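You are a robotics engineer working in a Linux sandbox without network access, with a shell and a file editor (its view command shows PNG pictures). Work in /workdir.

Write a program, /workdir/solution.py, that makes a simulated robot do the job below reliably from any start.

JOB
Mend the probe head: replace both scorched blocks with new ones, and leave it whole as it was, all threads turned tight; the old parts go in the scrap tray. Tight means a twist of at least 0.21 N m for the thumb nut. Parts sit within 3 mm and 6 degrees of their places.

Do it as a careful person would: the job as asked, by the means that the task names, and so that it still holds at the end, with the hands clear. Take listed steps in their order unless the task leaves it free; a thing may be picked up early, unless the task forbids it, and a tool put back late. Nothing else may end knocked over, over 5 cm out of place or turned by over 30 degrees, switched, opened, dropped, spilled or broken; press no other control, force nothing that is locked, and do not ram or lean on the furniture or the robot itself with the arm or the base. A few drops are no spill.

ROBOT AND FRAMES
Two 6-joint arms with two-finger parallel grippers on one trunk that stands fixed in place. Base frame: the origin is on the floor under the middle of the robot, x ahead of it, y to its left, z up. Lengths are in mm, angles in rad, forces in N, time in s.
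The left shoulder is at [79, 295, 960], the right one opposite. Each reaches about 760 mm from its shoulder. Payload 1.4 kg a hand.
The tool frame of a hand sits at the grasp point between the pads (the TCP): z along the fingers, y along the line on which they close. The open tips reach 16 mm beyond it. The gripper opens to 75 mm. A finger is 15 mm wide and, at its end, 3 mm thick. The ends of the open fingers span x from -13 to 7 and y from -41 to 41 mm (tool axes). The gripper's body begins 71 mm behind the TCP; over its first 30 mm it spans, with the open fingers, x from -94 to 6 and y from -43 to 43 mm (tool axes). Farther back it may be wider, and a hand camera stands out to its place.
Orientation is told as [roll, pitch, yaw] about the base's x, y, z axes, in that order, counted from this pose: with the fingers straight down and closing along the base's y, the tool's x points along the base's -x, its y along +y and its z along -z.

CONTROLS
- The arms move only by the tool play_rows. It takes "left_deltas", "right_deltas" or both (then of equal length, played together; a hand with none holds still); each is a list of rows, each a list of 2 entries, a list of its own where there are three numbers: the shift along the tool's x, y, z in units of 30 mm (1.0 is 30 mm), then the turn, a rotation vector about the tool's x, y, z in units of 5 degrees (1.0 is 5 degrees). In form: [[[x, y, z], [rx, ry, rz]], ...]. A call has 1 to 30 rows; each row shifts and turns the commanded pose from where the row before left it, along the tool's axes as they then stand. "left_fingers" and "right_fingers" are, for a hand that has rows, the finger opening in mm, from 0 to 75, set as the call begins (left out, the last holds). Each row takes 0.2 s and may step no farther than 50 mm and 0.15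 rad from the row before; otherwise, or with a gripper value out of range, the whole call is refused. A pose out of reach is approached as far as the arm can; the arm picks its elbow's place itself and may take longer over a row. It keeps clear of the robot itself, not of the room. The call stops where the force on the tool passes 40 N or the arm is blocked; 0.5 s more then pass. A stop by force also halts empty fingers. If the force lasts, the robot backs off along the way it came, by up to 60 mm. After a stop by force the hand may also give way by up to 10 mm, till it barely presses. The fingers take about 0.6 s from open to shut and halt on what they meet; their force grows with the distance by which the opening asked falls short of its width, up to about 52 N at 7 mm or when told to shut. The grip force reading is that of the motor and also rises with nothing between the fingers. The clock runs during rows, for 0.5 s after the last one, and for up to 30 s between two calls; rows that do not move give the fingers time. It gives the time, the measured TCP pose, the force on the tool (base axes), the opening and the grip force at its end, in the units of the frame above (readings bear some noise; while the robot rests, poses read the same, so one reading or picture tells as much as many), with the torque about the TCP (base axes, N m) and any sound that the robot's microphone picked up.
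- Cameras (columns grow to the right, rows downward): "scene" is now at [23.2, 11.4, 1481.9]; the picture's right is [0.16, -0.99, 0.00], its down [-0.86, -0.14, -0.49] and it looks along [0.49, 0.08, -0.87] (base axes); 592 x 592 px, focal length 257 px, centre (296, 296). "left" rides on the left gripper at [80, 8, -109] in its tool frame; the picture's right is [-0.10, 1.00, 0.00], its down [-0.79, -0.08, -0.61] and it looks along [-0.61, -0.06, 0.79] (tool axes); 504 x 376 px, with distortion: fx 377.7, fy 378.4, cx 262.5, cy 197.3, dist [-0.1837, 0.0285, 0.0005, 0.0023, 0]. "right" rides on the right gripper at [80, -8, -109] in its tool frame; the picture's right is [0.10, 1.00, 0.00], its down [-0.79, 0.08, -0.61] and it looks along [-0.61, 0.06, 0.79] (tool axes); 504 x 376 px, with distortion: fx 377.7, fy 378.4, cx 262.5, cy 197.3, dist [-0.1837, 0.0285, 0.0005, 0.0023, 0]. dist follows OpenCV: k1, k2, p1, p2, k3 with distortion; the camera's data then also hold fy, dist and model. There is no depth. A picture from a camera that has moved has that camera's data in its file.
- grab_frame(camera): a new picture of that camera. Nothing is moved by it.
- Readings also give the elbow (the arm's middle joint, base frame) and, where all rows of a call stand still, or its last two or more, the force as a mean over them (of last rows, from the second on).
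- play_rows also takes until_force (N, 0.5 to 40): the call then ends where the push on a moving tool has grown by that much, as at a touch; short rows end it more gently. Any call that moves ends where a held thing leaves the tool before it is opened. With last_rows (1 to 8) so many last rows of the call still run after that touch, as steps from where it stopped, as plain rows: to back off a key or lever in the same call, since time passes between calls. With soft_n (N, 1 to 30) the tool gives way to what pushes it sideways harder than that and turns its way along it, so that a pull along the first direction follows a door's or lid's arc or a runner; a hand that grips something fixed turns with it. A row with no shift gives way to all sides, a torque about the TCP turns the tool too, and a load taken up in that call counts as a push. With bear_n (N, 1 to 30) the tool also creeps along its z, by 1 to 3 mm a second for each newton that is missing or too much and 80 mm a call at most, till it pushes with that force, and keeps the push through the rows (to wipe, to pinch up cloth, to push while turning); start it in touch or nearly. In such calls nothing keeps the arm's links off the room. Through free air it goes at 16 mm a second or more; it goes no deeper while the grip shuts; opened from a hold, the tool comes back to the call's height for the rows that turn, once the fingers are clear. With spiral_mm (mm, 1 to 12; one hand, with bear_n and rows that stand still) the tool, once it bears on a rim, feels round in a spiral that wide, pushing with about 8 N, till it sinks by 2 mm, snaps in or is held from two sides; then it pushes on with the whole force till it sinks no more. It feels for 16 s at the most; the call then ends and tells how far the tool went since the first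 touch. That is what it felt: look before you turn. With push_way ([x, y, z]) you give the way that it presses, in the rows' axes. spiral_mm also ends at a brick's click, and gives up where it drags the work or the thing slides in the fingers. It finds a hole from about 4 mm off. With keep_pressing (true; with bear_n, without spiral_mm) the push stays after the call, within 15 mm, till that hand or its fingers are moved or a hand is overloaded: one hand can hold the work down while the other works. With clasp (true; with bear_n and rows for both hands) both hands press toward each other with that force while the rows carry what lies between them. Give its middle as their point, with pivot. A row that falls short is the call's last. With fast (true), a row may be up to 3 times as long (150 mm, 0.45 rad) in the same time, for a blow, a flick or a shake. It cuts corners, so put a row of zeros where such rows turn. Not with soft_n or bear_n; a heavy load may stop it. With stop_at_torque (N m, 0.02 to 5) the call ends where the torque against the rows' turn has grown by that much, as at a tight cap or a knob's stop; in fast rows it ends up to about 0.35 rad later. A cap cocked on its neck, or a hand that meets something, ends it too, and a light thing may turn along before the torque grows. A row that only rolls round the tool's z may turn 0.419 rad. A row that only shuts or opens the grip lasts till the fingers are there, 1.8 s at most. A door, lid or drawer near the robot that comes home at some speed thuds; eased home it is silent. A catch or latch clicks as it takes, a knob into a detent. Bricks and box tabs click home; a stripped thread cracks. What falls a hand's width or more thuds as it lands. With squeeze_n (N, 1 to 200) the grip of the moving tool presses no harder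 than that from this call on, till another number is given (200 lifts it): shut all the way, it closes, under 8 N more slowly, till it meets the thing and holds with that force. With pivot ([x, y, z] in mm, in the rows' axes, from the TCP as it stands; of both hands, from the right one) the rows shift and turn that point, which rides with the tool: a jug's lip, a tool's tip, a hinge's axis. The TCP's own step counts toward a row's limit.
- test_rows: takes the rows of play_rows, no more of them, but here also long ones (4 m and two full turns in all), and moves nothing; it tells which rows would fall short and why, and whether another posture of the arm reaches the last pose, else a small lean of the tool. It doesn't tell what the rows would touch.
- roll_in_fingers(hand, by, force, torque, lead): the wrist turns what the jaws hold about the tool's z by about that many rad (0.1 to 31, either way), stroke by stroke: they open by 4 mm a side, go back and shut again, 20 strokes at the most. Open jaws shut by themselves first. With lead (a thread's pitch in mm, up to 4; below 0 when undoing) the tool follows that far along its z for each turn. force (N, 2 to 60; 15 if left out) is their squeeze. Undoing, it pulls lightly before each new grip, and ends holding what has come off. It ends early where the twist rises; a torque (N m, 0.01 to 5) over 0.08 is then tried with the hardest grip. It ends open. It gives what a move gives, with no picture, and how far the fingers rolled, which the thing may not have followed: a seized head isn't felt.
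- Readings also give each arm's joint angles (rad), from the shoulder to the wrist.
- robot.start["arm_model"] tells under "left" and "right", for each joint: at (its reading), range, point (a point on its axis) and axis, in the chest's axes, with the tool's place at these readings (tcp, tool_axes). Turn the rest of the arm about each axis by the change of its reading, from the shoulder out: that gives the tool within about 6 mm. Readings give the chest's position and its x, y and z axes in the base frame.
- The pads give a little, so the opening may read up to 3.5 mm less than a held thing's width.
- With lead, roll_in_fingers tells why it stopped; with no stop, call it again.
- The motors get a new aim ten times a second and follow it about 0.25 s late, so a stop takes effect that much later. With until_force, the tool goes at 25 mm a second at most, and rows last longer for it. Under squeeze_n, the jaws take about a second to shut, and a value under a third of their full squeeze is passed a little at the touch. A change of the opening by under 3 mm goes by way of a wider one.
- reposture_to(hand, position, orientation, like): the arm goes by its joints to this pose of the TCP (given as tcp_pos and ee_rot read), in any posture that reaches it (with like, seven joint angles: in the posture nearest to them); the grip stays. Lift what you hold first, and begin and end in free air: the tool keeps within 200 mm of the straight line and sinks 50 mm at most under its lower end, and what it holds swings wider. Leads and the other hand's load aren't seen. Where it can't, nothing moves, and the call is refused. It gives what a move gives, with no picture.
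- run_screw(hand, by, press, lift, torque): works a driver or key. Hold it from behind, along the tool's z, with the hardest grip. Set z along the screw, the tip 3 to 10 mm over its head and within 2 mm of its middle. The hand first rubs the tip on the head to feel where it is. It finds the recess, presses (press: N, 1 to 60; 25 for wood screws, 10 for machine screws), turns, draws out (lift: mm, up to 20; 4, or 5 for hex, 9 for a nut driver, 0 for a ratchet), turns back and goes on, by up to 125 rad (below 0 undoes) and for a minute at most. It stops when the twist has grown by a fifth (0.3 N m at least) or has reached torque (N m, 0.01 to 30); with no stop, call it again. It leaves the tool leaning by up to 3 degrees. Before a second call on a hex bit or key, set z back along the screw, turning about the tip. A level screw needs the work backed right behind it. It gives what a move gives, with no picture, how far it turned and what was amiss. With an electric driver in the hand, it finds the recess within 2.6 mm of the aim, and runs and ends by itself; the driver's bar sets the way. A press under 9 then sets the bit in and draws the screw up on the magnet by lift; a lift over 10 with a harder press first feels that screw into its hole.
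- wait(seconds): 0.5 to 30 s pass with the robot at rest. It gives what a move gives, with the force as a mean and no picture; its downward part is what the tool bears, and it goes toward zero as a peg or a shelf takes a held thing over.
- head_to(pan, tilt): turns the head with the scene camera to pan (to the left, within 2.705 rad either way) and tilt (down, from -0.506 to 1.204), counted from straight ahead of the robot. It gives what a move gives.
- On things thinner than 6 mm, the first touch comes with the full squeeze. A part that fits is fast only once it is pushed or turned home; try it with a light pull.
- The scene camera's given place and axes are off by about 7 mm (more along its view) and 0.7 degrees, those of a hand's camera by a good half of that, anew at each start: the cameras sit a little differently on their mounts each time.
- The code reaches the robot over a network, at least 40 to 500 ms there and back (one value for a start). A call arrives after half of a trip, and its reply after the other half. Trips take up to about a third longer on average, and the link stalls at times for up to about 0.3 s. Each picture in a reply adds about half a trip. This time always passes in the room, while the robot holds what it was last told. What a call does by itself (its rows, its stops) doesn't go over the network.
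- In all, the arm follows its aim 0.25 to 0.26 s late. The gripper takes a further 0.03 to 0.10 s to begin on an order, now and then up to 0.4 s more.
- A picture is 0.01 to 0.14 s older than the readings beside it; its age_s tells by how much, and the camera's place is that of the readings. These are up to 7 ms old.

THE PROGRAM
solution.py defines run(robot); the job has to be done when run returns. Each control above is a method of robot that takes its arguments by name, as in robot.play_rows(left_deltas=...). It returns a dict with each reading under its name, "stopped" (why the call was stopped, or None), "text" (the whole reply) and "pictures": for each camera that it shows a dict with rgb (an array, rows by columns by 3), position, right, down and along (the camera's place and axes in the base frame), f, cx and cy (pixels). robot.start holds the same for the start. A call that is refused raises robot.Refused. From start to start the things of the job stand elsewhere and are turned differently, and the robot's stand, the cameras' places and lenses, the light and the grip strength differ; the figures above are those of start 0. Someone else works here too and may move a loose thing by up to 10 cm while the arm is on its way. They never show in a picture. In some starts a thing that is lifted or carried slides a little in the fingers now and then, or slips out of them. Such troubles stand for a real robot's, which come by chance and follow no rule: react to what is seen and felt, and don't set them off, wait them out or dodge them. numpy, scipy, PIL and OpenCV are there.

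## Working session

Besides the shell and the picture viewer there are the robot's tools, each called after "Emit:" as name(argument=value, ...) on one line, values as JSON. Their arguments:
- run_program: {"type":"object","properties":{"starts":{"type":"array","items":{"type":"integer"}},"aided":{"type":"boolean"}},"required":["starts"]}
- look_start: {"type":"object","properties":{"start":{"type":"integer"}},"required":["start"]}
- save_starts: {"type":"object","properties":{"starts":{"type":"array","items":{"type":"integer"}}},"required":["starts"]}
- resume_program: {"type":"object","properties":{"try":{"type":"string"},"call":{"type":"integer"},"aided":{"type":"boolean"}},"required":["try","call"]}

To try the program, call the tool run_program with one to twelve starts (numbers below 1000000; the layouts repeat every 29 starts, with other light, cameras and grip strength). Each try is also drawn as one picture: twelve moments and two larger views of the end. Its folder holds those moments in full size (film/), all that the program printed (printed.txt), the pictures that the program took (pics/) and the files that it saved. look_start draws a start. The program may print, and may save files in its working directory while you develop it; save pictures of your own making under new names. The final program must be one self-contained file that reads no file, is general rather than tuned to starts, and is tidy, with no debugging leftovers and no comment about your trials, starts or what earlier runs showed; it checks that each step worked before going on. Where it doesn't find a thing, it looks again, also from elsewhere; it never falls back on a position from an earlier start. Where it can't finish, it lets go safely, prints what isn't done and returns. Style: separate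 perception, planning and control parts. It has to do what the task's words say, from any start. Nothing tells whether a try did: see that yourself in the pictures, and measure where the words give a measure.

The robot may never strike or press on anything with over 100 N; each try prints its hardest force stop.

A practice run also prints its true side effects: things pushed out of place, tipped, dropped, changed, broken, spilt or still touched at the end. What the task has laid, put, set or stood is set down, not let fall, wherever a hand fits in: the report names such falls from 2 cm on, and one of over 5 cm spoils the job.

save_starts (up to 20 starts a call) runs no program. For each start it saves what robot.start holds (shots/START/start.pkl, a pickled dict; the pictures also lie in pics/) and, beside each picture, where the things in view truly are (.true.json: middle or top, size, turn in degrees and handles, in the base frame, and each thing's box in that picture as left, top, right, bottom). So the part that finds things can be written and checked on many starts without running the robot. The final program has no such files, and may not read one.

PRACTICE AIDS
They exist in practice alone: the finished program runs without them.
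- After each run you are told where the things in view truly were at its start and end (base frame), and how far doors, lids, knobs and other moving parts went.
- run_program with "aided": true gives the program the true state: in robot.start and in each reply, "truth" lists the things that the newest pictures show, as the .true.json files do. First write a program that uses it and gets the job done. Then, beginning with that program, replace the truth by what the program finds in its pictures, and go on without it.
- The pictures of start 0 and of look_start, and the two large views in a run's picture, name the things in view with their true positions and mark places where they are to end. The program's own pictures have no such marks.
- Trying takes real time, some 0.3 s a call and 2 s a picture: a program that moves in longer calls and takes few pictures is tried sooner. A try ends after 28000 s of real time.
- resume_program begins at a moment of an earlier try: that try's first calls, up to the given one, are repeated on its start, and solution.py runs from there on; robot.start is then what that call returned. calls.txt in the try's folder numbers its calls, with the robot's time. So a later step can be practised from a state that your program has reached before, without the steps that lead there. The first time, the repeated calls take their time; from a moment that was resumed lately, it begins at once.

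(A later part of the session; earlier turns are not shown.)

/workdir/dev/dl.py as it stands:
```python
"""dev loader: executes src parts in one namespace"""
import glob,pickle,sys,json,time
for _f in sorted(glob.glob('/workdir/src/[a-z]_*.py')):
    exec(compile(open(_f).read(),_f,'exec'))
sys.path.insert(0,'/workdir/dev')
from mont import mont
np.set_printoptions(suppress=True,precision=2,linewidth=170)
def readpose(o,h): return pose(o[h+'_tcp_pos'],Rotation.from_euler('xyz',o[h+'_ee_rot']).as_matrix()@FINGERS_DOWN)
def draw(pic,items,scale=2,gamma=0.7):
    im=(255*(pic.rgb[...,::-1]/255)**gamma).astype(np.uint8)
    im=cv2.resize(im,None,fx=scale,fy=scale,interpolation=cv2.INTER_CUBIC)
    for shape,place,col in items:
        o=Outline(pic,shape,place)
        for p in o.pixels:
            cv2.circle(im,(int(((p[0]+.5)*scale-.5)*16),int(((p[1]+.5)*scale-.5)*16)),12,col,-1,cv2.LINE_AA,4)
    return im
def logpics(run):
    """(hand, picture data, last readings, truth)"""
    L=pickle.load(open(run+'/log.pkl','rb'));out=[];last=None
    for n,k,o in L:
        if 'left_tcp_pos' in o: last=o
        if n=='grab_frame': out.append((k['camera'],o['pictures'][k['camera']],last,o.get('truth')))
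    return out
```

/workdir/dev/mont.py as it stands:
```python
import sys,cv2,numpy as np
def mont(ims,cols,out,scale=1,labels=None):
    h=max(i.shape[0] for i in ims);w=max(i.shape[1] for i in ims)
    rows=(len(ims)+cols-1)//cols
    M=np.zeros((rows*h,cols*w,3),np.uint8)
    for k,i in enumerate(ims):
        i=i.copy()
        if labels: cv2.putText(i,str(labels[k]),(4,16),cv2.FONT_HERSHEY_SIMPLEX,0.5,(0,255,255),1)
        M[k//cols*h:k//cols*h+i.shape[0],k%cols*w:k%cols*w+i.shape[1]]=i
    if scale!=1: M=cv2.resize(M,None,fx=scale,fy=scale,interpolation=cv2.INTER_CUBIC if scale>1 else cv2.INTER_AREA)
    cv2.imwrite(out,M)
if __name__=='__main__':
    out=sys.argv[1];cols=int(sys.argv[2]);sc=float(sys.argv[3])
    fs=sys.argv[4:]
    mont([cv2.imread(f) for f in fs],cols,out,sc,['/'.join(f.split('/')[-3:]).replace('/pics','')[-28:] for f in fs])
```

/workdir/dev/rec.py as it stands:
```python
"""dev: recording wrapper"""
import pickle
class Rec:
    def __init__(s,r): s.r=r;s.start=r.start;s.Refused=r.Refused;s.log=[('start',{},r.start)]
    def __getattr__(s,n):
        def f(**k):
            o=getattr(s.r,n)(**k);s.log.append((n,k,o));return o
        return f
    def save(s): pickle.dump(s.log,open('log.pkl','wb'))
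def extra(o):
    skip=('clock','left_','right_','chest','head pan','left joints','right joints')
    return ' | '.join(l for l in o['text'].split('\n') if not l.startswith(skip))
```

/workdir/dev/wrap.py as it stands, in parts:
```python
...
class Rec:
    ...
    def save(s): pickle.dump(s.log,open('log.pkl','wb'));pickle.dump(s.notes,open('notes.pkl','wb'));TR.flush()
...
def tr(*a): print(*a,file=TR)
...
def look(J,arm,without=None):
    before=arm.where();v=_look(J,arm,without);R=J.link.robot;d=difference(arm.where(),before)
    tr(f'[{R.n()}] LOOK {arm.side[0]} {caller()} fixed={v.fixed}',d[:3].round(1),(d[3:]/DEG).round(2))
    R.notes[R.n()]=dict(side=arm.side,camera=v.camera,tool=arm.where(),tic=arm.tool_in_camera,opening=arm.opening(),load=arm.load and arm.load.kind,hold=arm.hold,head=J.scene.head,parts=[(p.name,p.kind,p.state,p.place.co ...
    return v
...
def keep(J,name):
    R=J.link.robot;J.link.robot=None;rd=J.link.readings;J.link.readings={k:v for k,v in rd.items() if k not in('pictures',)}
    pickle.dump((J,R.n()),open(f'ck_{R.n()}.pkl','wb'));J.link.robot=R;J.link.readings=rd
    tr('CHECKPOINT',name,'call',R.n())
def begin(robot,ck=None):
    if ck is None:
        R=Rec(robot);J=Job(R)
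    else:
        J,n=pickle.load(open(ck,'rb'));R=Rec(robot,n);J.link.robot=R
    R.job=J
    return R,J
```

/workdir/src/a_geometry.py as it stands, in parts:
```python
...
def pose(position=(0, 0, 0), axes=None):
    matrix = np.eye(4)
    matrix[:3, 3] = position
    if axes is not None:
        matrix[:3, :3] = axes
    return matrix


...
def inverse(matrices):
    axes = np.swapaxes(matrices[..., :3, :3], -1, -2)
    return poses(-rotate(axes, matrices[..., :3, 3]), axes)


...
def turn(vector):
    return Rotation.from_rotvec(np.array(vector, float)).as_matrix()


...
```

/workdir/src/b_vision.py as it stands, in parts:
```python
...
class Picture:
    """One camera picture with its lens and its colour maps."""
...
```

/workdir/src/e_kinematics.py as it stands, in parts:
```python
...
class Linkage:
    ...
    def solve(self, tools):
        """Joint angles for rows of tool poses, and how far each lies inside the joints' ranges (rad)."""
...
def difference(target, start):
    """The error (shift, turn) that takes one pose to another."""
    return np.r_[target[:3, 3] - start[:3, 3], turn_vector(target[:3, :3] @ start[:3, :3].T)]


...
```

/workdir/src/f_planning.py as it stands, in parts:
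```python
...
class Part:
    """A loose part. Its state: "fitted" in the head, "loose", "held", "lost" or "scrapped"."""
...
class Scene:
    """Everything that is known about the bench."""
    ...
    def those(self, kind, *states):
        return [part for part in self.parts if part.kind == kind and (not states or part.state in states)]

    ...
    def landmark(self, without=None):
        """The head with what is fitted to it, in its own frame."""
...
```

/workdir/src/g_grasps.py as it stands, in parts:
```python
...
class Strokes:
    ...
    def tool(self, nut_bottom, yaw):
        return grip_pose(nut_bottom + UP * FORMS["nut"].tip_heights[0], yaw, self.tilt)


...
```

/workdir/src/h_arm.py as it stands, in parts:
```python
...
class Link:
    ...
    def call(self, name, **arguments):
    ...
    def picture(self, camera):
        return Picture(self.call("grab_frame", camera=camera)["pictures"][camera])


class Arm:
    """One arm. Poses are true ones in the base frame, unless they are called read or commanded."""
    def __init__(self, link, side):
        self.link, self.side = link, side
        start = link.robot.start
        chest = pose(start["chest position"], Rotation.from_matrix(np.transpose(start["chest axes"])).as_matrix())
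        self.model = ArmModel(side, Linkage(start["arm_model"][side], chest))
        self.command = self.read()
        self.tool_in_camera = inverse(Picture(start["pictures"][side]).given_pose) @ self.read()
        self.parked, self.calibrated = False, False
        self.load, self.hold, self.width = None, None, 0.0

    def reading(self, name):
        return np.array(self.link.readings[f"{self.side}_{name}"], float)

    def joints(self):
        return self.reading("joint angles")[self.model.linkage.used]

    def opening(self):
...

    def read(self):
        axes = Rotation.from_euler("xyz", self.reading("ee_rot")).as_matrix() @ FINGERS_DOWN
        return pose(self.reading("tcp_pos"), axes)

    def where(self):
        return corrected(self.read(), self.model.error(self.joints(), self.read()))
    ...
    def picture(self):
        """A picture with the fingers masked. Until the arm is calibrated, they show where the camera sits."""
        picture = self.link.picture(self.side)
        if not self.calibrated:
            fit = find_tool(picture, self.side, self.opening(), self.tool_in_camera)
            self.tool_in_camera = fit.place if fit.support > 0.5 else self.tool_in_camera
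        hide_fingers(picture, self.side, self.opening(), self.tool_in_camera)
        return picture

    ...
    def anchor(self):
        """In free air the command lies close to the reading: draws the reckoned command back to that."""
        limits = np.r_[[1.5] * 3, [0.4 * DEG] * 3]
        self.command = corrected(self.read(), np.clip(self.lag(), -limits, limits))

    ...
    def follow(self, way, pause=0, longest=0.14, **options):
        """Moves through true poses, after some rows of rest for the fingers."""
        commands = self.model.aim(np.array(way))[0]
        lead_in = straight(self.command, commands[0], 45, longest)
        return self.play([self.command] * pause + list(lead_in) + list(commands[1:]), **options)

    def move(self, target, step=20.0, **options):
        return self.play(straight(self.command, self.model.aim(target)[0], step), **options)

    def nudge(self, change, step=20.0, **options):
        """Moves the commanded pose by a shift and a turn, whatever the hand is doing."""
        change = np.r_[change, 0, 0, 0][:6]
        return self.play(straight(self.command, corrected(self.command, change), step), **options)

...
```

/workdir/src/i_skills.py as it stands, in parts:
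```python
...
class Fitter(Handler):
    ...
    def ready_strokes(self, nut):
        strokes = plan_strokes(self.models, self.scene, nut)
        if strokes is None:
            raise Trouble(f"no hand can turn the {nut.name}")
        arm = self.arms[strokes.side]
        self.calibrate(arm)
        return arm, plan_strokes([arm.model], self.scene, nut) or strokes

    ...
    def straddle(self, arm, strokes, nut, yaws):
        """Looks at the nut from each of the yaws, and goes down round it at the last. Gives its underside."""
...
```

View /workdir/v/lagk.png

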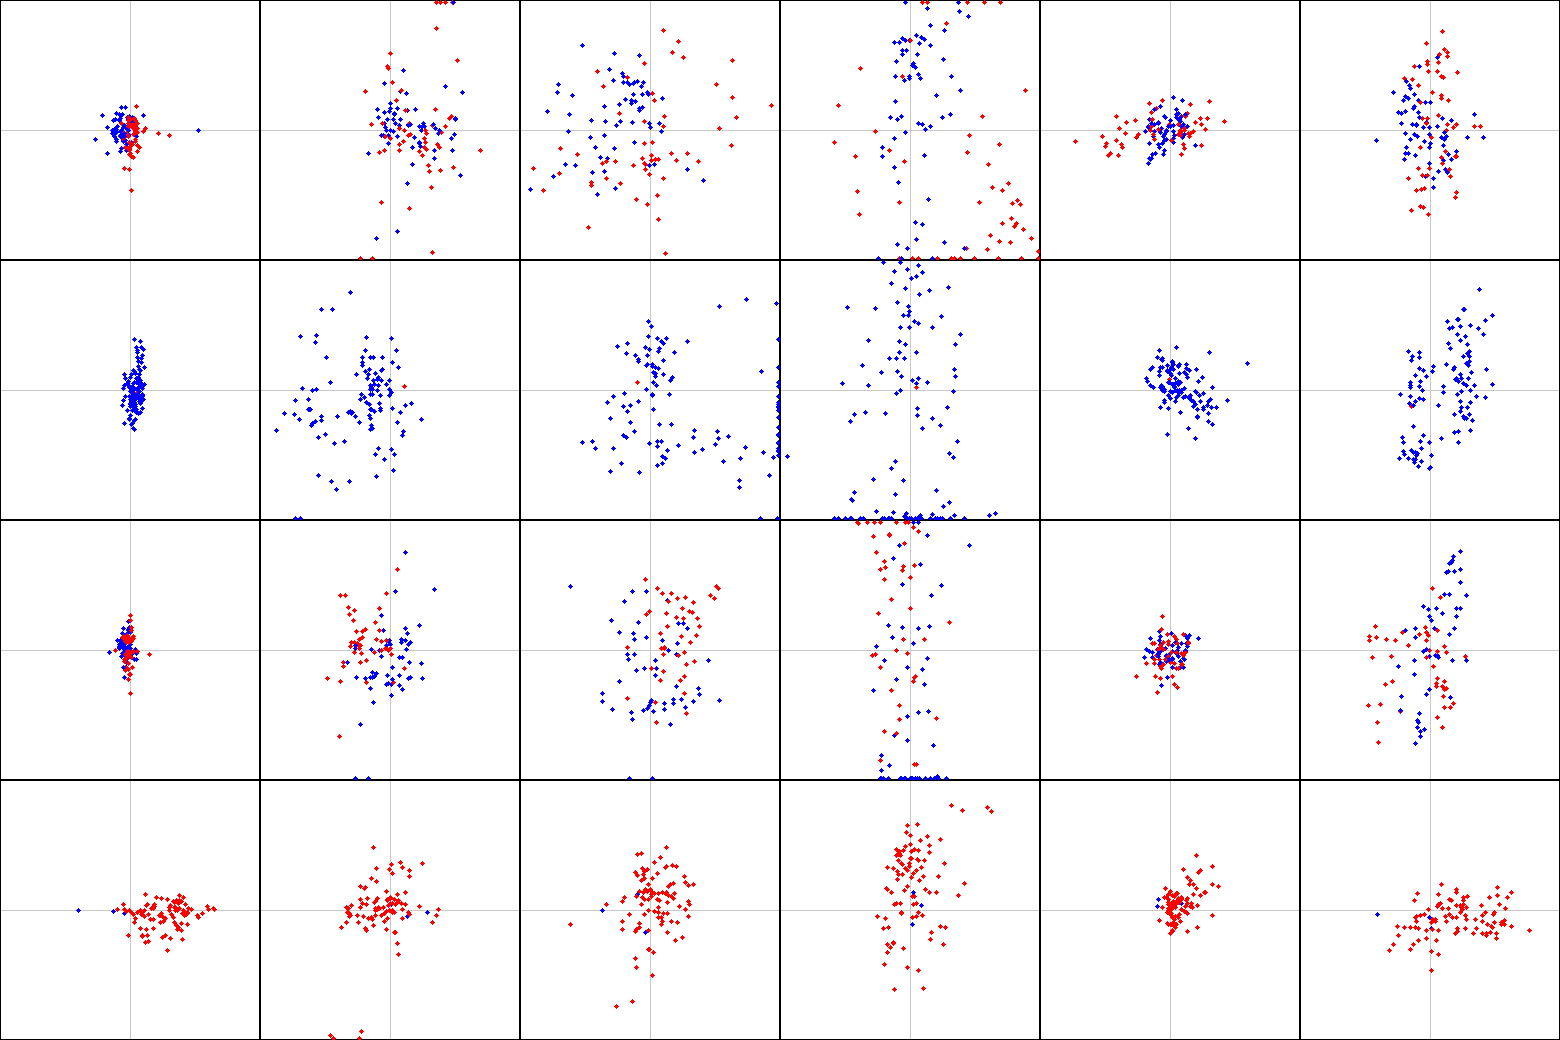

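```bash
cd /workdir/dev; cat > lagm.py <<'E'
from dl import *
def sim(run,model):
    L=pickle.load(open(run+'/log.pkl','rb'));st=L[0][2]
    C={h:readpose(st,h) for h in('left','right')};Rd=dict(C);out=[]
    for i,(n,k,o) in enumerate(L):
        if n!='play_rows': continue
        h='left' if 'left_deltas' in k else 'right'
        c=C[h];rows=[(np.array(a)*30,np.array(b)*5*DEG) for a,b in k[h+'_deltas']]
        if model=='A':
            for a,b in rows: c=c@pose(a,turn(b))
        elif model=='B':
            v=Rd[h]
            for a,b in rows:
                c=pose(c[:3,3]+v[:3,:3]@a,turn(v[:3,:3]@b)@c[:3,:3]);v=v@pose(a,turn(b))
        elif model=='C':
            c=Rd[h]
            for a,b in rows: c=c@pose(a,turn(b))
        elif model=='D':
            c=pose(c[:3,3],Rd[h][:3,:3])
            for a,b in rows: c=c@pose(a,turn(b))
        elif model.startswith('R'):
            d=int(model[1:])
            for a,b in k[h+'_deltas']: c=c@pose(np.round(a,d)*30,turn(np.round(b,d)*5*DEG))
        C[h]=c;Rd[h]=readpose(o,h)
        if o['stopped'] or 'out of reach' in o['text']: C[h]=Rd[h]
        out.append((i,h,difference(C[h],Rd[h])))
    return out
if __name__=='__main__':
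    for s in (0,8,2,23):
        for m in ('A','B','C','D','R2'):
            D=np.array([d for _,_,d in sim(f'../runs/013_start{s}',m)])
            print(s,m,np.sqrt((D[:,:3]**2).mean(0)).round(2),(np.sqrt((D[:,3:]**2).mean(0))/DEG).round(2))
E
python lagm.py
```

```text
0 A [4.94 2.78 4.05] [0.71 1.15 0.28]
0 B [5.81 2.68 6.95] [18.3  12.89  1.91]
0 C [2.4  3.23 3.58] [0.89 0.59 0.42]
0 D [5.81 2.68 6.95] [0.89 0.59 0.42]
0 R2 [3.78 4.04 5.36] [0.65 1.17 0.47]
8 A [3.22 1.83 2.27] [0.26 0.29 0.54]
8 B [4.29 2.55 2.45] [3.75 5.43 1.96]
8 C [1.28 1.18 2.16] [0.33 0.32 0.89]
8 D [4.29 2.55 2.45] [0.33 0.32 0.89]
8 R2 [1.84 7.79 6.6 ] [0.36 0.25 0.57]
2 A [0.63 0.75 2.09] [0.22 0.26 0.46]
2 B [2.49 1.57 2.74] [4.88 4.26 0.61]
2 C [0.92 0.83 1.89] [0.29 0.26 0.7 ]
2 D [2.49 1.57 2.74] [0.29 0.26 0.7 ]
2 R2 [4.97 1.24 1.87] [0.26 0.19 0.45]
23 A [0.9  3.29 1.67] [0.32 0.15 0.46]
23 B [2.32 3.58 1.93] [9.97 7.31 0.87]
23 C [0.87 1.7  1.81] [0.32 0.15 0.72]
23 D [2.32 3.58 1.93] [0.32 0.15 0.72]
23 R2 [2.31 1.53 8.85] [0.43 0.19 0.52]
```

```bash
cd /workdir/dev; cat > a_tmp.py <<'E'
from lagm import *
for s,hh in((8,'left'),(23,'right')):
    L=pickle.load(open(f'../runs/013_start{s}/log.pkl','rb'))
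    print(s);t=0
    for i,h,d in sim(f'../runs/013_start{s}','A'):
        k=L[i][1];dt=L[i][2]['clock']-t;t=L[i][2]['clock']
        if h==hh and (i<22 or 52<i<74 or i%12 in(0,1)): print(i,len(k[h+'_deltas']),k.get(h+'_fingers'),[x for x in k if h not in x],round(dt,1),d[:3].round(1),(d[3:]/DEG).round(1))
E
python a_tmp.py
```

```text
8
1 11 None [] 3.0 [ 0.5 -0.4 -0.2] [-0.1 -0.2  0.6]
5 21 75.0 [] 9.5 [0.2 0.1 0.7] [ 0.5  0.1 -0.2]
7 11 75.0 [] 4.6 [-0.2  0.6 -0.9] [-0.2  0.1  0.6]
9 15 41.0 [] 5.1 [ 1.1 -0.3  1.4] [-0.3 -0.3  0.6]
11 17 41.0 [] 5.2 [ 0.3  1.  -1.5] [ 0.   0.1 -0.5]
13 13 41.0 [] 4.3 [1.6 0.1 1.3] [-0.2 -0.3 -0.3]
15 1 None [] 1.9 [ 0.3  1.  -0.9] [ 0.3 -0.3 -0.3]
16 2 None ['until_force'] 1.6 [ 0.8  0.7 -0.5] [ 0.2 -0.3 -0.3]
17 9 20.0 ['fast'] 2.9 [0.6 0.6 0.3] [-0.1 -0.4  1.3]
18 9 41.0 ['fast'] 2.9 [1.2 0.5 1.2] [ 0.2 -0.4 -0.4]
19 9 20.0 ['fast'] 3.1 [ 0.6 -0.1  1.9] [-0.1 -0.1  0.8]
20 9 41.0 ['fast'] 3.1 [ 1.3 -0.3  1.6] [-0.  -0.3 -0.3]
21 9 20.0 ['fast'] 3.0 [0.1 0.3 2.1] [ 0.2 -0.   0.6]
24 9 41.0 ['fast'] 3.0 [ 0.8 -0.1  1.7] [-0.  -0.4 -0.4]
25 9 20.0 ['fast'] 2.9 [0.2 0.  2.1] [-0.  -0.1  0.7]
36 9 41.0 ['fast'] 3.1 [ 1.3 -2.   2.4] [-0.  -0.4 -0.2]
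37 9 20.0 ['fast'] 3.0 [ 0.6 -1.3  2.1] [ 0.1 -0.3  0.4]
48 25 None [] 6.1 [ 0.6 -1.1  1.2] [ 0.3 -0.4 -0.4]
53 3 None [] 1.5 [ 0.6 -2.2  4.4] [-0.1 -0.1  0.1]
54 20 41.0 [] 5.2 [-0.  -1.3  1. ] [-0.  -0.1  0.5]
56 7 41.0 [] 3.0 [ 0.8 -1.8  5.5] [-0.3 -0.3 -0.6]
58 11 41.0 [] 4.0 [ 0.1 -1.3  0.7] [-0.5 -0.2 -0.4]
60 1 None [] 1.9 [ 0.2 -3.   1.2] [-0.2 -0.1 -0.1]
61 2 None ['until_force'] 1.5 [-0.4 -2.6  0.3] [-0.3  0.  -0. ]
62 1 None [] 1.1 [-0.8 -2.8  1.4] [-0.3  0.   0.2]
63 11 20.0 ['fast'] 3.3 [3.2 1.3 5.3] [ 0.5 -0.9  1.3]
64 11 41.0 ['fast'] 3.6 [-0.7 -1.3  2.1] [ 0.   0.1 -0.3]
65 11 20.0 ['fast'] 3.3 [ 1.9 -0.   3.4] [ 0.4 -0.7  0.8]
66 11 41.0 ['fast'] 3.4 [-2.2  0.1  0.8] [-0.   0.4 -0.5]
67 11 20.0 ['fast'] 3.3 [-0.7  0.8  0.4] [0.3 0.1 0.6]
68 11 41.0 ['fast'] 3.4 [-1.4 -0.5 -0.2] [ 0.3  0.2 -0.3]
69 11 20.0 ['fast'] 3.3 [-0.5  0.2 -0.4] [0.2 0.3 1. ]
70 11 41.0 ['fast'] 3.3 [-1.5 -0.2  0.9] [ 0.2  0.3 -0.2]
71 11 20.0 ['fast'] 3.4 [-1.2  0.4  1.6] [0.2 0.3 1.1]
72 11 41.0 ['fast'] 3.4 [-2.3  0.3  1.6] [ 0.1  0.2 -0.4]
73 11 20.0 ['fast'] 3.3 [-0.7  0.7  1.9] [ 0.3 -0.1  1. ]
84 11 41.0 ['fast'] 3.3 [-3.3  0.2  0.8] [ 0.1  0.2 -0.3]
85 11 20.0 ['fast'] 3.4 [-2.3  1.3  1.2] [0.4 0.1 0.8]
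96 11 41.0 ['fast'] 3.4 [-4.7  1.4  0.1] [ 0.1  0.2 -0. ]
97 11 20.0 ['fast'] 3.3 [-4.2  1.9  0.8] [0.5 0.1 0.5]
108 11 41.0 ['fast'] 3.3 [-5.4  1.8 -0.7] [-0.1  0.3 -0.1]
109 11 20.0 ['fast'] 3.3 [-4.5  2.8  0.3] [ 0.2 -0.2  0.4]
120 11 41.0 ['fast'] 3.3 [-6.1  2.8 -0.6] [-0.   0.3 -0.3]
121 11 20.0 ['fast'] 3.4 [-6.   3.1 -0.1] [0.  0.  0.6]
23
2 5 None [] 1.6 [-0.1 -0.2 -0.2] [-0.1  0.1 -0.1]
6 10 None [] 2.6 [ 0.7 -0.9 -0.8] [-0.1 -0.1 -0.2]
14 10 None [] 2.7 [ 0.5 -0.2  1.5] [ 0.1 -0.1  0.2]
17 4 75.0 [] 4.3 [ 3.9  1.4 -2.3] [ 0.1 -0.  -0.2]
19 11 75.0 [] 3.8 [ 0.6 -0.6 -1.7] [-0.3 -0.1  0.2]
21 6 41.0 [] 2.5 [ 0.6  0.9 -0.2] [ 0.1 -0.   0.3]
25 13 41.0 [] 3.5 [ 0.9 -0.1  0.8] [ 0.  -0.3 -0.4]
36 9 41.0 ['fast'] 2.4 [0.1 1.1 0.4] [-0.  -0.1 -0.2]
37 9 20.0 ['fast'] 2.6 [ 0.4 -0.6  0.4] [-0.5 -0.2  1. ]
48 9 41.0 ['fast'] 2.7 [ 0.6  3.1 -0.9] [-0.1 -0.2 -0.3]
49 9 20.0 ['fast'] 2.6 [ 0.1 -0.2 -0.9] [-0.4 -0.2  0.7]
53 9 20.0 ['fast'] 2.6 [0.3 0.4 0.8] [-0.8 -0.2  0.8]
54 2 None [] 1.0 [ 0.8 -0.1  5.4] [-0.8 -0.2  0.8]
55 1 None [] 0.9 [ 0.8 -0.8  0.8] [-0.8 -0.2  0.5]
56 9 41.0 ['fast'] 2.7 [ 0.4  3.1 -0.9] [ 0.  -0.2  0.2]
57 9 20.0 ['fast'] 2.6 [ 0.2  1.  -1. ] [-0.4 -0.2  0.3]
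58 2 None [] 1.0 [0.9 1.7 0.1] [-0.4 -0.1  0.3]
59 2 None [] 1.1 [0.6 1.2 0.6] [-0.3 -0.2  0. ]
60 11 None [] 2.9 [ 0.2  3.1 -3.5] [-0.2  0.   0. ]
62 2 None [] 1.4 [-0.9  2.9 -0.6] [-0.1 -0.3 -0. ]
63 2 None [] 1.0 [-0.8  3.1 -3.5] [-0.1 -0.2 -0. ]
64 1 37.8 [] 1.1 [-0.8  4.3 -2.2] [-0.1 -0.2  0.1]
65 3 None [] 1.2 [ 1.9  5.  -0.1] [-0.1 -0.2 -0. ]
66 13 41.0 [] 3.7 [ 1.7  0.5 -0.1] [-0.1 -0.2 -0. ]
68 13 41.0 [] 3.5 [-0.1  3.9  0.3] [-0.   0.1 -0.3]
70 13 41.0 [] 3.5 [ 0.3  3.6 -0.1] [-0.2 -0.1 -0.5]
72 1 None [] 1.1 [ 1.1  3.5 -0.6] [-0.3  0.  -0.5]
73 3 None ['until_force'] 1.2 [ 1.1  3.9 -1. ] [-0.3  0.  -0.3]
84 9 41.0 ['fast'] 2.7 [0.2 4.7 0.3] [-0.2 -0.1 -0.1]
85 9 20.0 ['fast'] 2.7 [-0.1  4.2  0.6] [-0.  -0.1  0.8]
96 2 None [] 1.1 [0.1 3.6 5.4] [-0.4 -0.   0.7]
97 1 None [] 0.8 [0.2 3.9 0.9] [-0.4  0.1  0.6]
108 2 None [] 1.3 [0.8 4.8 0.7] [-0.1  0.2  0. ]
109 3 None [] 1.2 [ 1.2  5.  -1.6] [-0.1 -0.1  0.1]
```

```bash
cd /workdir
cat > solution.py <<'E'
import sys; sys.path.insert(0,'/workdir/dev')
from wrap import *
def run(robot):
    R,J=begin(robot,'/workdir/runs/013_start0/ck_54.pkl')
    Arm.anchor=lambda a:None
    try:
        nut=J.scene.those('nut')[1]
        arm,S=J.ready_strokes(nut);tr(S.side,S.tilt/DEG,S.low/DEG,S.high/DEG)
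        bottom=J.straddle(arm,S,nut,(S.high,(S.low+S.high)/2,S.low));keep(J,'straddled')
        def show(tag):
            q=arm.model.linkage.solve(arm.command)[0];tr('   ',tag,'lag',arm.lag()[:3].round(1),(arm.lag()[3:]/DEG).round(1),'dq',((q-arm.joints())*1000).round(),arm.joints())
        def swing(b,a0,a1,f,n,ease,rise=0):
            s=np.linspace(0,1,n+1)[1:]
            if ease: s=0.25*s+0.75*(1-np.cos(s*math.pi))/2
            arm.follow(S.tool(b+np.outer(s,UP*rise),a0+s*(a1-a0)),1,0.42,fingers=f,fast=True);show('end')
        def wait(): J.link.call('wait',seconds=1.5);show('waited')
        up=bottom+UP*22
        arm.move(S.tool(up,S.low),8)
        for n,ease in((10,0),(10,0),(14,1),(14,1)):
            swing(up,S.low,S.high,41,n,ease);wait();swing(up,S.high,S.low,41,n,ease);wait()
        arm.move(S.tool(bottom,S.low),8)
        rise=LEAD*(S.high-S.low)
        for n,ease in((14,1),)*3+((10,0),)*3:
            swing(bottom,S.low,S.high,20,n,ease,rise);bottom[2]+=rise;swing(bottom,S.high,S.low,41,n,ease)
            J.look(arm,nut)
    finally: R.save()
E
```

```text
(no output)
```

Emit:
resume_program(try="013_start0", call=54, aided=true)

```text
start 0: the program ran to its end; ended at 222 s after 51 calls; force stops 0; side effects: ph nut1 is still touched; picture: runs/014_start0/film.png
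truly, at the start (base frame, mm): guard plate middle [460.0, 35.0, 757.0], turned -45.0 degrees; probe block middle [592.0, -173.0, 743.0], turned 57.0 degrees; probe block middle [446.0, 49.0, 747.0], turned -45.0 degrees; probe block middle [622.0, -98.0, 743.0], turned 129.0 degrees; probe block middle [500.0, -5.0, 747.0], turned -45.0 degrees; thumb nut middle [393.0, 102.0, 769.0], turned -45.0 degrees; thumb nut middle [526.0, -31.0, 769.0], turned -45.0 degrees; scorched block middle [419.0, 76.0, 747.0], turned -45.0 degrees; scorched block middle [473.0, 22.0, 747.0], turned -45.0 degrees; scrap tray top [353.0, 265.0, 724.0], turned -43.0 degrees; scrap tray middle [353.0, 265.0, 735.0], turned -43.0 degrees; green spares tray middle [609.0, -146.0, 728.0], turned -33.0 degrees
truly, at the end (base frame, mm): guard plate middle [460.0, 35.0, 757.0], turned -45.0 degrees; probe block middle [592.0, -173.0, 743.0], turned 57.0 degrees; probe block middle [446.0, 49.0, 747.0], turned -45.0 degrees; probe block middle [622.0, -98.0, 743.0], turned 129.0 degrees; probe block middle [500.0, -5.0, 747.0], turned -45.0 degrees; thumb nut middle [287.0, 141.0, 728.0], turned 128.0 degrees; thumb nut middle [526.0, -31.0, 773.0], turned 133.0 degrees; scorched block middle [419.0, 76.0, 747.0], turned -45.0 degrees; scorched block middle [473.0, 22.0, 747.0], turned -45.0 degrees; scrap tray top [353.0, 265.0, 724.0], turned -43.0 degrees; green spares tray middle [609.0, -146.0, 728.0], turned -33.0 degrees; leaflet middle [739.0, 143.0, 853.0], turned -49.0 degrees; scrap tray middle [353.0, 265.0, 735.0], turned -43.0 degrees; mailer right outer wall middle [-18.0, 499.0, 721.0], turned to 0.0 degrees (shut 90.0, open 0.0); mailer right front ear middle [-88.0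, 439.0, 721.0], turned to -0.0 degrees (shut 90.0, open 0.0); mailer right lid wing middle [100.0, 643.0, 721.0], turned to 0.0 degrees (shut 90.0, open 0.0)
truly, parts that move: mailer right outer wall turns from 90 (shut) to 0 (open) degrees: 0 at the start, 0 to 0 on the way, 0 at the end; mailer right back ear turns from 90 (shut) to 0 (open) degrees: 0 at the start, 0 to 0 on the way, 0 at the end; mailer right front ear turns from 90 (shut) to 0 (open) degrees: -0 at the start, -0 to -0 on the way, -0 at the end; mailer right lid wing turns from 90 (shut) to 0 (open) degrees: 0 at the start, 0 to 0 on the way, 0 at the end
```

```bash
cd /workdir; cut -c1-200 runs/014_start0/trace.txt | sed -e 's/follow<swing<run//' | tail -n +12
```

```text
[66] LOOK r straddle fixed=True [ 0.3 -0.6  0.6] [ 0.23 -0.17  0.13]
[67] t=133.2 r move<straddle n=1 f=None tcp [88.9  1.4 79.2] lag [-1.1 -0.7 -0.6] [-0.2 -0.1 -0. ] F [-4.3, -3.0, 0.5] Tz 0.0 w 41.1  
[68] t=134.4 r move<straddle n=2 f=None tcp [88.6 -1.2 63.7] lag [1.  0.9 1.1] [ 0.  -0.5 -0.1] F [2.1, 2.6, 0.5] Tz 0.01 w 41.1  
[69] t=135.2 r nudge<settle<straddle n=1 f=None tcp [88.8  0.7 63.7] lag [0.4 0.6 1.9] [ 0.  -0.5 -0.2] F [-3.1, -2.5, 0.2] Tz 0.02 w 41.1  
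CHECKPOINT straddled call 69
[70] t=136.5 r move n=3 f=None tcp [89.1 -0.6 86.1] lag [0.2 0.9 0.6] [-0.1  0.1 -0.1] F [-3.5, -2.2, 0.8] Tz 0.02 w 41.1  
[71] t=139.3 r follow n=11 f=41 tcp [99.2 -2.7 84.8] lag [-0.5  0.4  1.9] [0.1 0.1 0.2] F [-4.0, -1.6, 0.5] Tz 0.0 w 41.1  
    end lag [-0.5  0.4  1.9] [0.1 0.1 0.2] dq [  0.   3. -12.  13.  -3.  -4.] [ 0.48  1.13  0.77  1.06  1.16 -1.27]
    waited lag [-1.5 -0.1 -0.2] [0.1 0.4 0.2] dq [ 0.  1.  2.  5. -3. -2.] [ 0.48  1.13  0.75  1.07  1.16 -1.28]
[73] t=144.3 r follow n=11 f=41 tcp [87.5 -2.2 82.8] lag [2.4 0.8 4.1] [ 0.1 -0.5 -0.1] F [3.7, 3.1, -0.9] Tz 0.01 w 41.1  
    end lag [2.4 0.8 4.1] [ 0.1 -0.5 -0.1] dq [  0.   3. -22.   9.   4.   2.] [0.61 1.19 0.64 1.19 2.   1.43]
    waited lag [ 1.  -0.4  1.8] [-0.2 -0.2 -0.1] dq [  0.   5. -15.   9.   4.   2.] [0.61 1.19 0.63 1.19 2.   1.43]
[75] t=149.2 r follow n=11 f=41 tcp [98.9 -3.  86. ] lag [-0.1  0.4  0.7] [-0.   0.2  0.5] F [-5.8, -2.5, 0.1] Tz -0.05 w 41.1  
    end lag [-0.1  0.4  0.7] [-0.   0.2  0.5] dq [  0.   6. -16.  13.  -3.  -7.] [ 0.48  1.12  0.77  1.06  1.16 -1.27]
    waited lag [-1.5 -0.1 -2.1] [0.  0.2 0.3] dq [ 0. -3. 12. -6. -3. -2.] [ 0.48  1.13  0.74  1.08  1.16 -1.28]
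[77] t=154.2 r follow n=11 f=41 tcp [87.8  1.2 85.3] lag [-0.2 -1.3  1.4] [-0.4 -0.2 -0.3] F [-4.9, -3.5, -0.5] Tz 0.04 w 41.1  
    end lag [-0.2 -1.3  1.4] [-0.4 -0.2 -0.3] dq [ 0. -2. -2.  7.  8.  5.] [0.61 1.2  0.62 1.19 2.   1.43]
    waited lag [-0.6 -1.6  0.1] [-0.4 -0.1 -0.3] dq [ 0. -2.  5.  4.  8.  5.] [0.61 1.2  0.61 1.19 2.   1.43]
[79] t=159.9 r follow n=15 f=41 tcp [98.7 -0.9 87.5] lag [-1.4 -1.2 -0.9] [-0.   0.2  0.5] F [-4.3, -0.9, -0.4] Tz -0.04 w 41.1  
    end lag [-1.4 -1.2 -0.9] [-0.   0.2  0.5] dq [ -2.  -3.  10.   1.  -5. -11.] [ 0.48  1.13  0.74  1.08  1.16 -1.27]
    waited lag [-1.6 -1.3 -1.1] [-0.   0.2  0.5] dq [ -2.  -4.  10.   1.  -5. -11.] [ 0.48  1.13  0.74  1.08  1.16 -1.27]
[81] t=165.5 r follow n=15 f=41 tcp [87.6 -1.7 83.4] lag [2.  0.5 3.4] [ 0.  -0.5 -0.2] F [2.7, 1.6, -1.2] Tz 0.02 w 41.1  
    end lag [2.  0.5 3.4] [ 0.  -0.5 -0.2] dq [  0.   1. -15.   7.   6.   4.] [0.61 1.2  0.63 1.19 2.   1.43]
    waited lag [2.2 0.6 3.4] [-0.  -0.5 -0.2] dq [  0.   5. -18.   9.   6.   4.] [0.61 1.19 0.64 1.19 2.   1.43]
[83] t=171.2 r follow n=15 f=41 tcp [98.2 -1.1 86.7] lag [-0.9 -1.5 -0.1] [-0.2  0.3  0.3] F [-4.7, -2.4, 1.2] Tz -0.03 w 41.1  
    end lag [-0.9 -1.5 -0.1] [-0.2  0.3  0.3] dq [-2. -1.  2.  6. -2. -7.] [ 0.48  1.13  0.75  1.07  1.15 -1.27]
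    waited lag [-1.  -1.5 -0.2] [-0.2  0.3  0.3] dq [-2. -1.  4.  6. -2. -7.] [ 0.48  1.13  0.75  1.07  1.15 -1.27]
[85] t=176.9 r follow n=15 f=41 tcp [88.   1.  87.1] lag [-0.2 -1.  -0.4] [-0.1 -0.3 -0.2] F [-4.2, -4.1, 0.2] Tz 0.06 w 41.1  
    end lag [-0.2 -1.  -0.4] [-0.1 -0.3 -0.2] dq [  0. -11.  24. -14.   6.   4.] [0.61 1.21 0.59 1.21 2.   1.43]
    waited lag [-1.  -1.4 -1.7] [-0.3 -0.1 -0.1] dq [  0. -11.  29. -16.   6.   4.] [0.61 1.21 0.59 1.21 2.   1.43]
[87] t=180.4 r move n=3 f=None tcp [86.8 -1.4 62.1] lag [ 2.4 -0.3  2.8] [ 0.2 -0.8 -0.2] F [4.3, 3.1, -0.4] Tz 0.02 w 41.1  
[88] t=184.2 r follow n=15 f=20 tcp [101.3  -4.1  61.9] lag [-1.1  2.7  3.4] [1.3 0.2 0.4] F [-6.5, -3.1, 0.5] Tz -0.01 w 28.9  
    end lag [-1.1  2.7  3.4] [1.3 0.2 0.4] dq [ -1. -12.  13.  -7. -24.  -6.] [ 0.48  1.16  0.79  1.02  1.18 -1.27]
[89] t=188.0 r follow n=15 f=41 tcp [87.1  2.4 65.9] lag [-0.5 -2.7 -0.9] [-0.6  0.2 -0.3] F [-3.6, -3.6, 1.6] Tz -0.01 w 41.1  
    end lag [-0.5 -2.7 -0.9] [-0.6  0.2 -0.3] dq [-1.  4. -3.  8.  6.  4.] [0.61 1.2  0.68 1.11 2.   1.43]
[90] LOOK r  fixed=True [ 0.6 -0.4  0.6] [ 0.08  0.05 -0.06]
[91] t=192.0 r follow n=15 f=20 tcp [99.9 -3.1 66. ] lag [-0.7  1.1 -0.3] [0.9 0.3 0.2] F [-7.3, -3.5, 1.1] Tz -0.06 w 26.6  
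    end lag [-0.7  1.1 -0.3] [0.9 0.3 0.2] dq [ -3.  -2.   8.  -6. -17.  -6.] [ 0.48  1.15  0.8   1.02  1.17 -1.27]
[92] t=195.8 r follow n=15 f=41 tcp [87.3  1.9 66.4] lag [-0.3 -2.1 -0.8] [-0.5  0.  -0.1] F [-3.9, -3.6, 1.0] Tz 0.0 w 40.7  
    end lag [-0.3 -2.1 -0.8] [-0.5  0.  -0.1] dq [1. 2. 2. 3. 8. 1.] [0.61 1.2  0.68 1.11 2.   1.43]
[93] LOOK r  fixed=True [0.1 0.9 0.3] [ 0.15 -0.05  0.07]
[94] t=199.8 r follow n=15 f=20 tcp [101.3  -4.2  65.9] lag [-1.   2.9  0.4] [1.2 0.4 0.5] F [-6.2, -2.7, -0.3] Tz -0.01 w 28.5  
    end lag [-1.   2.9  0.4] [1.2 0.4 0.5] dq [ -1.  -2.   6.  -8. -23.  -5.] [ 0.48  1.15  0.8   1.02  1.18 -1.27]
[95] t=203.6 r follow n=15 f=41 tcp [86.8  1.2 67. ] lag [ 0.6 -2.1 -0.8] [-0.4 -0.  -0. ] F [-4.6, -3.9, 0.6] Tz 0.0 w 40.7  
    end lag [ 0.6 -2.1 -0.8] [-0.4 -0.  -0. ] dq [-2.  3. -4.  5.  5. -2.] [0.61 1.2  0.69 1.12 2.   1.44]
[96] LOOK r  fixed=True [-0.2 -0.5 -0.4] [-0.01  0.04 -0.01]
[97] t=206.7 r follow n=11 f=20 tcp [99.4 -3.6 66.7] lag [-0.1  1.1  0. ] [0.5 0.5 0.7] F [-5.8, -1.7, 0.1] Tz -0.03 w 28.9  
    end lag [-0.1  1.1  0. ] [0.5 0.5 0.7] dq [ -1.  16. -33.  25. -14. -13.] [ 0.48  1.13  0.84  0.99  1.17 -1.26]
[98] t=209.5 r follow n=11 f=41 tcp [86.8  2.3 65.9] lag [-0.2 -2.9  0.7] [-0.4  0.2 -0.2] F [-3.6, -2.6, 0.4] Tz 0.01 w 40.7  
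    end lag [-0.2 -2.9  0.7] [-0.4  0.2 -0.2] dq [-3. -0. -4. 11.  5.  1.] [0.61 1.21 0.68 1.11 2.   1.43]
[99] LOOK r  fixed=True [-4.9 -3.  -5.8] [-0.82  0.98 -0.07]
[100] t=212.9 r follow n=11 f=20 tcp [99.9 -4.5 65.8] lag [0.2 2.1 1.5] [1.1 0.4 0.3] F [-6.5, -3.4, -0.1] Tz -0.06 w 27.0  
    end lag [0.2 2.1 1.5] [1.1 0.4 0.3] dq [ -3.   3. -11.   6. -21.  -3.] [ 0.48  1.15  0.81  1.01  1.17 -1.27]
[101] t=215.9 r follow n=11 f=41 tcp [87.6  0.7 66.7] lag [ 0.4 -1.2  0.5] [-0.3  0.  -0.4] F [-3.5, -2.5, -0.1] Tz 0.01 w 41.1  
    end lag [ 0.4 -1.2  0.5] [-0.3  0.  -0.4] dq [ -1.   9. -19.  16.   4.   6.] [0.61 1.2  0.68 1.11 2.   1.43]
[102] LOOK r  fixed=True [-0.4 -0.7 -1.2] [-0.15  0.26 -0.01]
[103] t=219.0 r follow n=11 f=20 tcp [98.9 -0.7 73.6] lag [-1.7 -1.2 -5.9] [-0.1  0.5  0.4] F [-4.3, -2.4, 5.6] Tz -0.01 w 28.5  
    end lag [-1.7 -1.2 -5.9] [-0.1  0.5  0.4] dq [-1.  9.  5. -2. -4. -8.] [ 0.48  1.14  0.78  1.03  1.16 -1.27]
[104] t=222.1 r follow n=11 f=41 tcp [86.6  1.1 66.4] lag [ 0.8 -2.2  1.4] [-0.1 -0.1 -0.3] F [-5.5, -4.4, 0.0] Tz 0.02 w 41.4  
    end lag [ 0.8 -2.2  1.4] [-0.1 -0.1 -0.3] dq [-3. -7.  9. -4.  1. -0.] [0.61 1.21 0.66 1.12 2.01 1.43]
[105] LOOK r  fixed=True [0.7 0.3 0.9] [ 0.07 -0.07 -0.07]
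```

```bash
cd /workdir/dev; cat > a_tmp.py <<'E'
from dl import *
L=pickle.load(open('../runs/014_start0/log.pkl','rb'));N=pickle.load(open('../runs/014_start0/notes.pkl','rb'))
s0=pickle.load(open('../runs/013_start0/log.pkl','rb'))[0][2]
tic=inverse(Picture(s0['pictures']['right']).given_pose)@readpose(s0,'right')
ims=[]
for n,v in N.items():
    i=v['i'];o=L[i][2];p=o['pictures']['right'];pic=Picture(p)
    d=difference(pic.given_pose@tic,readpose(L[i-1][2],'right'))
    print(n,[k for k in o if k!='pictures'],p.get('age_s'),d[:3].round(1),(d[3:]/DEG).round(2))
    if n>=90:
        S=Scene(v['head']);S.parts=[Part(a,b,P,P if c=='fitted' else None) for a,b,c,P,e in v['parts']]
        ims.append(draw(pic,[(S.landmark(),inverse(v['camera'])@v['head'],(0,255,0))],1))
mont(ims,3,'../v/a.png')
print(L[N[99]['i']][2]['text'])
E
python a_tmp.py
```

```text
57 ['stopped', 'text', 'taken', 'truth'] 0.091 [ 0.  -1.1  0.2] [-0.06  0.01  0.04]
60 ['stopped', 'text', 'taken', 'truth'] 0.089 [-2.  -1.5 -1. ] [-0.22  0.05 -0.05]
62 ['stopped', 'text', 'taken', 'truth'] 0.11 [-1.1 -1.3  0. ] [-0.09  0.04 -0.01]
64 ['stopped', 'text', 'taken', 'truth'] 0.091 [-0.7  0.3  0.2] [-0.04  0.    0.05]
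66 ['stopped', 'text', 'taken', 'truth'] 0.093 [-0.1 -0.1  0.6] [-0.03 -0.04  0.06]
90 ['stopped', 'text', 'taken', 'truth'] 0.113 [ 0.1 -0.3 -0. ] [-0.18  0.11  0.  ]
93 ['stopped', 'text', 'taken', 'truth'] 0.084 [0.5 0.4 0.8] [ 0.05 -0.1   0.07]
96 ['stopped', 'text', 'taken', 'truth'] 0.111 [0.7 0.1 0.5] [ 0.07 -0.1   0.02]
99 ['stopped', 'text', 'taken', 'truth'] 0.082 [-0.3 -0.5  0.3] [-0.09  0.15 -0.04]
102 ['stopped', 'text', 'taken', 'truth'] 0.104 [-0.9 -0.9  0.1] [-0.2   0.2  -0.02]
105 ['stopped', 'text', 'taken', 'truth'] 0.086 [-0.2 -0.2  0.4] [-0.09 -0.01 -0.27]
taken
```

View /workdir/v/a.png

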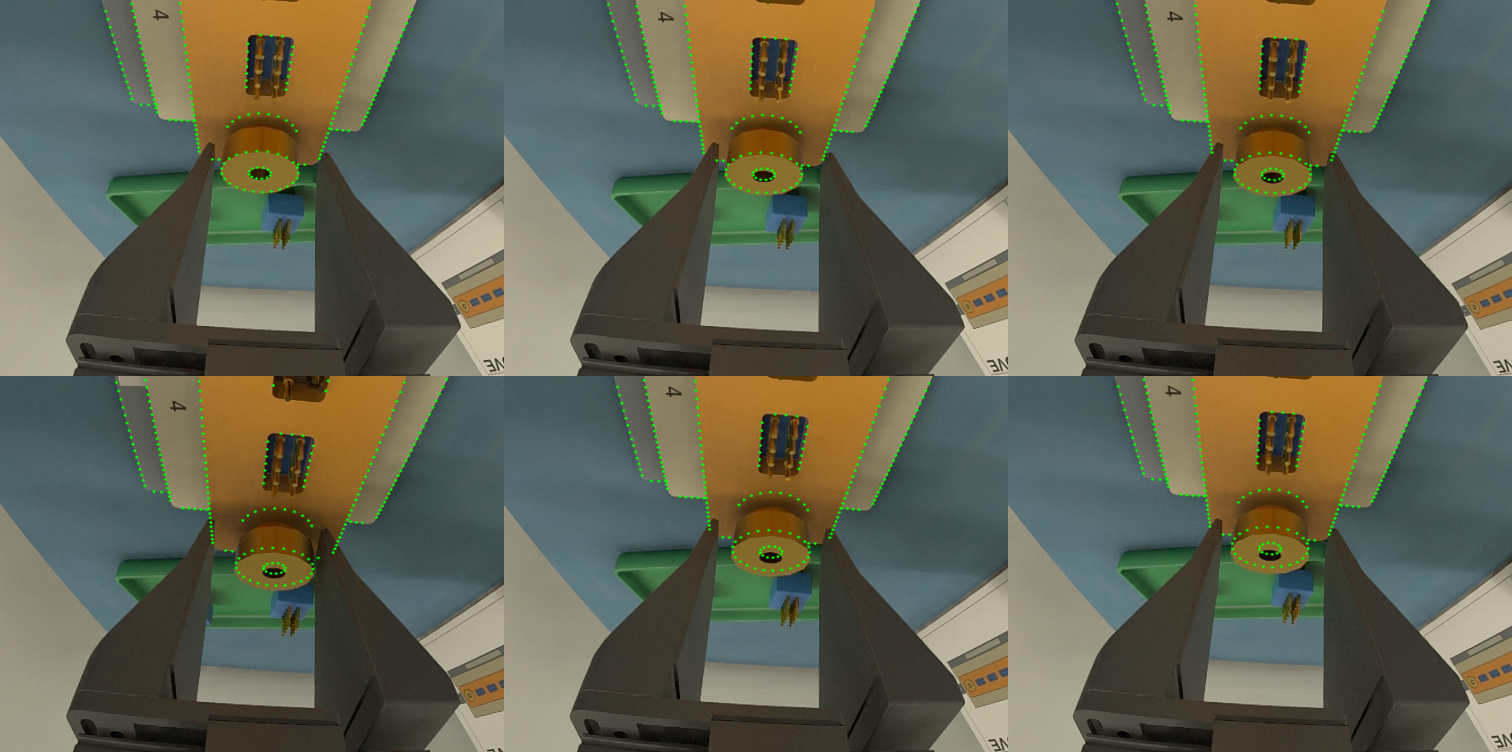

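```bash
cd /workdir; python - <<'E'
import re
p='src/h_arm.py';s=open(p).read()
s=s.replace('''        self.command = self.read()
        self.tool_in_camera = inverse(Picture(start["pictures"][side]).given_pose) @ self.read()
''','''        self.latest = (None, None)
        self.command = self.read()
        self.tool_in_camera = self.tool_as_given = inverse(Picture(start["pictures"][side]).given_pose) @ self.read()
''')
s=s.replace('''        return self.reading("joint angles")[self.model.linkage.used]
''','''        return self.model.linkage.solve(self.read())[0]
''')
s=s.replace('''    def read(self):
        axes =''','''    def read(self):
        """The pose that the motors tell: in the last reply, or with a picture taken since."""
        if self.latest[0] is self.link.readings:
            return self.latest[1]
        axes =''')
s=s.replace('''        picture = self.link.picture(self.side)
''','''        picture = self.link.picture(self.side)
        self.latest = (self.link.readings, picture.given_pose @ self.tool_as_given)
''')
open(p,'w').write(s)
E
cat > solution.py <<'E'
import sys; sys.path.insert(0,'/workdir/dev')
from wrap import *
def run(robot):
    R,J=begin(robot,'/workdir/runs/014_start0/ck_69.pkl')
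    s0=pickle.load(open('/workdir/runs/013_start0/log.pkl','rb'))[0][2]
    for h,a in J.arms.items():
        a.latest=(None,None);a.tool_as_given=inverse(Picture(s0['pictures'][h]).given_pose)@readpose(s0,h)
    Arm.anchor=lambda a:None
    try:
        nut=J.scene.those('nut')[1]
        arm,S=J.ready_strokes(nut);bottom=nut.place[:3,3].copy()
        import copy
        def peek(tag):
            m=copy.deepcopy(arm.model.__dict__);J.look(arm,nut);arm.model.__dict__=m
            q=arm.model.linkage.solve(arm.command)[0];tr('     ',tag,'dq',((q-arm.joints())*1000).round(),(arm.joints()*1000).round())
        def swing(b,a0,a1,f,n,ease,rise=0):
            s=np.linspace(0,1,n+1)[1:]
            if ease: s=0.25*s+0.75*(1-np.cos(s*math.pi))/2
            arm.follow(S.tool(b+np.outer(s,UP*rise),a0+s*(a1-a0)),1,0.42,fingers=f,fast=True)
        def wait(t): J.link.call('wait',seconds=t)
        up=bottom+UP*22
        arm.move(S.tool(up,S.low),8);peek('up')
        for n,ease in((10,0),(10,0),(14,1)):
            swing(up,S.low,S.high,41,n,ease);peek('high');peek('high');swing(up,S.high,S.low,41,n,ease);peek('low');peek('low');wait(2);peek('waited')
        for d in (UP*8,-UP*8,np.array([8,5,0]),np.array([-8,-5,0])):
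            arm.nudge(d,4);peek(str(d))
    finally: R.save()
E
```

```text
(no output)
```

Emit:
resume_program(try="014_start0", call=69, aided=true)

```text
start 0: the program ran to its end; ended at 171 s after 34 calls; force stops 0; side effects: none; picture: runs/015_start0/film.png
truly, at the start (base frame, mm): guard plate middle [460.0, 35.0, 757.0], turned -45.0 degrees; probe block middle [592.0, -173.0, 743.0], turned 57.0 degrees; probe block middle [446.0, 49.0, 747.0], turned -45.0 degrees; probe block middle [622.0, -98.0, 743.0], turned 129.0 degrees; probe block middle [500.0, -5.0, 747.0], turned -45.0 degrees; thumb nut middle [393.0, 102.0, 769.0], turned -45.0 degrees; thumb nut middle [526.0, -31.0, 769.0], turned -45.0 degrees; scorched block middle [419.0, 76.0, 747.0], turned -45.0 degrees; scorched block middle [473.0, 22.0, 747.0], turned -45.0 degrees; scrap tray top [353.0, 265.0, 724.0], turned -43.0 degrees; scrap tray middle [353.0, 265.0, 735.0], turned -43.0 degrees; green spares tray middle [609.0, -146.0, 728.0], turned -33.0 degrees
truly, at the end (base frame, mm): guard plate middle [460.0, 35.0, 757.0], turned -45.0 degrees; probe block middle [592.0, -173.0, 743.0], turned 57.0 degrees; probe block middle [622.0, -98.0, 743.0], turned 129.0 degrees; probe block middle [500.0, -5.0, 747.0], turned -45.0 degrees; thumb nut middle [287.0, 141.0, 728.0], turned 128.0 degrees; thumb nut middle [526.0, -31.0, 769.0], turned -45.0 degrees; scorched block middle [419.0, 76.0, 747.0], turned -45.0 degrees; scrap tray top [353.0, 265.0, 724.0], turned -43.0 degrees; green spares tray middle [609.0, -146.0, 728.0], turned -33.0 degrees; leaflet middle [739.0, 143.0, 853.0], turned -49.0 degrees; scrap tray middle [353.0,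 265.0, 735.0], turned -43.0 degrees; mailer right outer wall middle [-18.0, 499.0, 721.0], turned to 0.0 degrees (shut 90.0, open 0.0); mailer right front ear middle [-88.0, 439.0, 721.0], turned to -0.0 degrees (shut 90.0, open 0.0); mailer right lid wing middle [100.0, 643.0, 721.0], turned to 0.0 degrees (shut 90.0, open 0.0)
truly, parts that move: mailer right outer wall turns from 90 (shut) to 0 (open) degrees: 0 at the start, 0 to 0 on the way, 0 at the end; mailer right back ear turns from 90 (shut) to 0 (open) degrees: 0 at the start, 0 to 0 on the way, 0 at the end; mailer right front ear turns from 90 (shut) to 0 (open) degrees: -0 at the start, -0 to -0 on the way, -0 at the end; mailer right lid wing turns from 90 (shut) to 0 (open) degrees: 0 at the start, 0 to 0 on the way, 0 at the end
```

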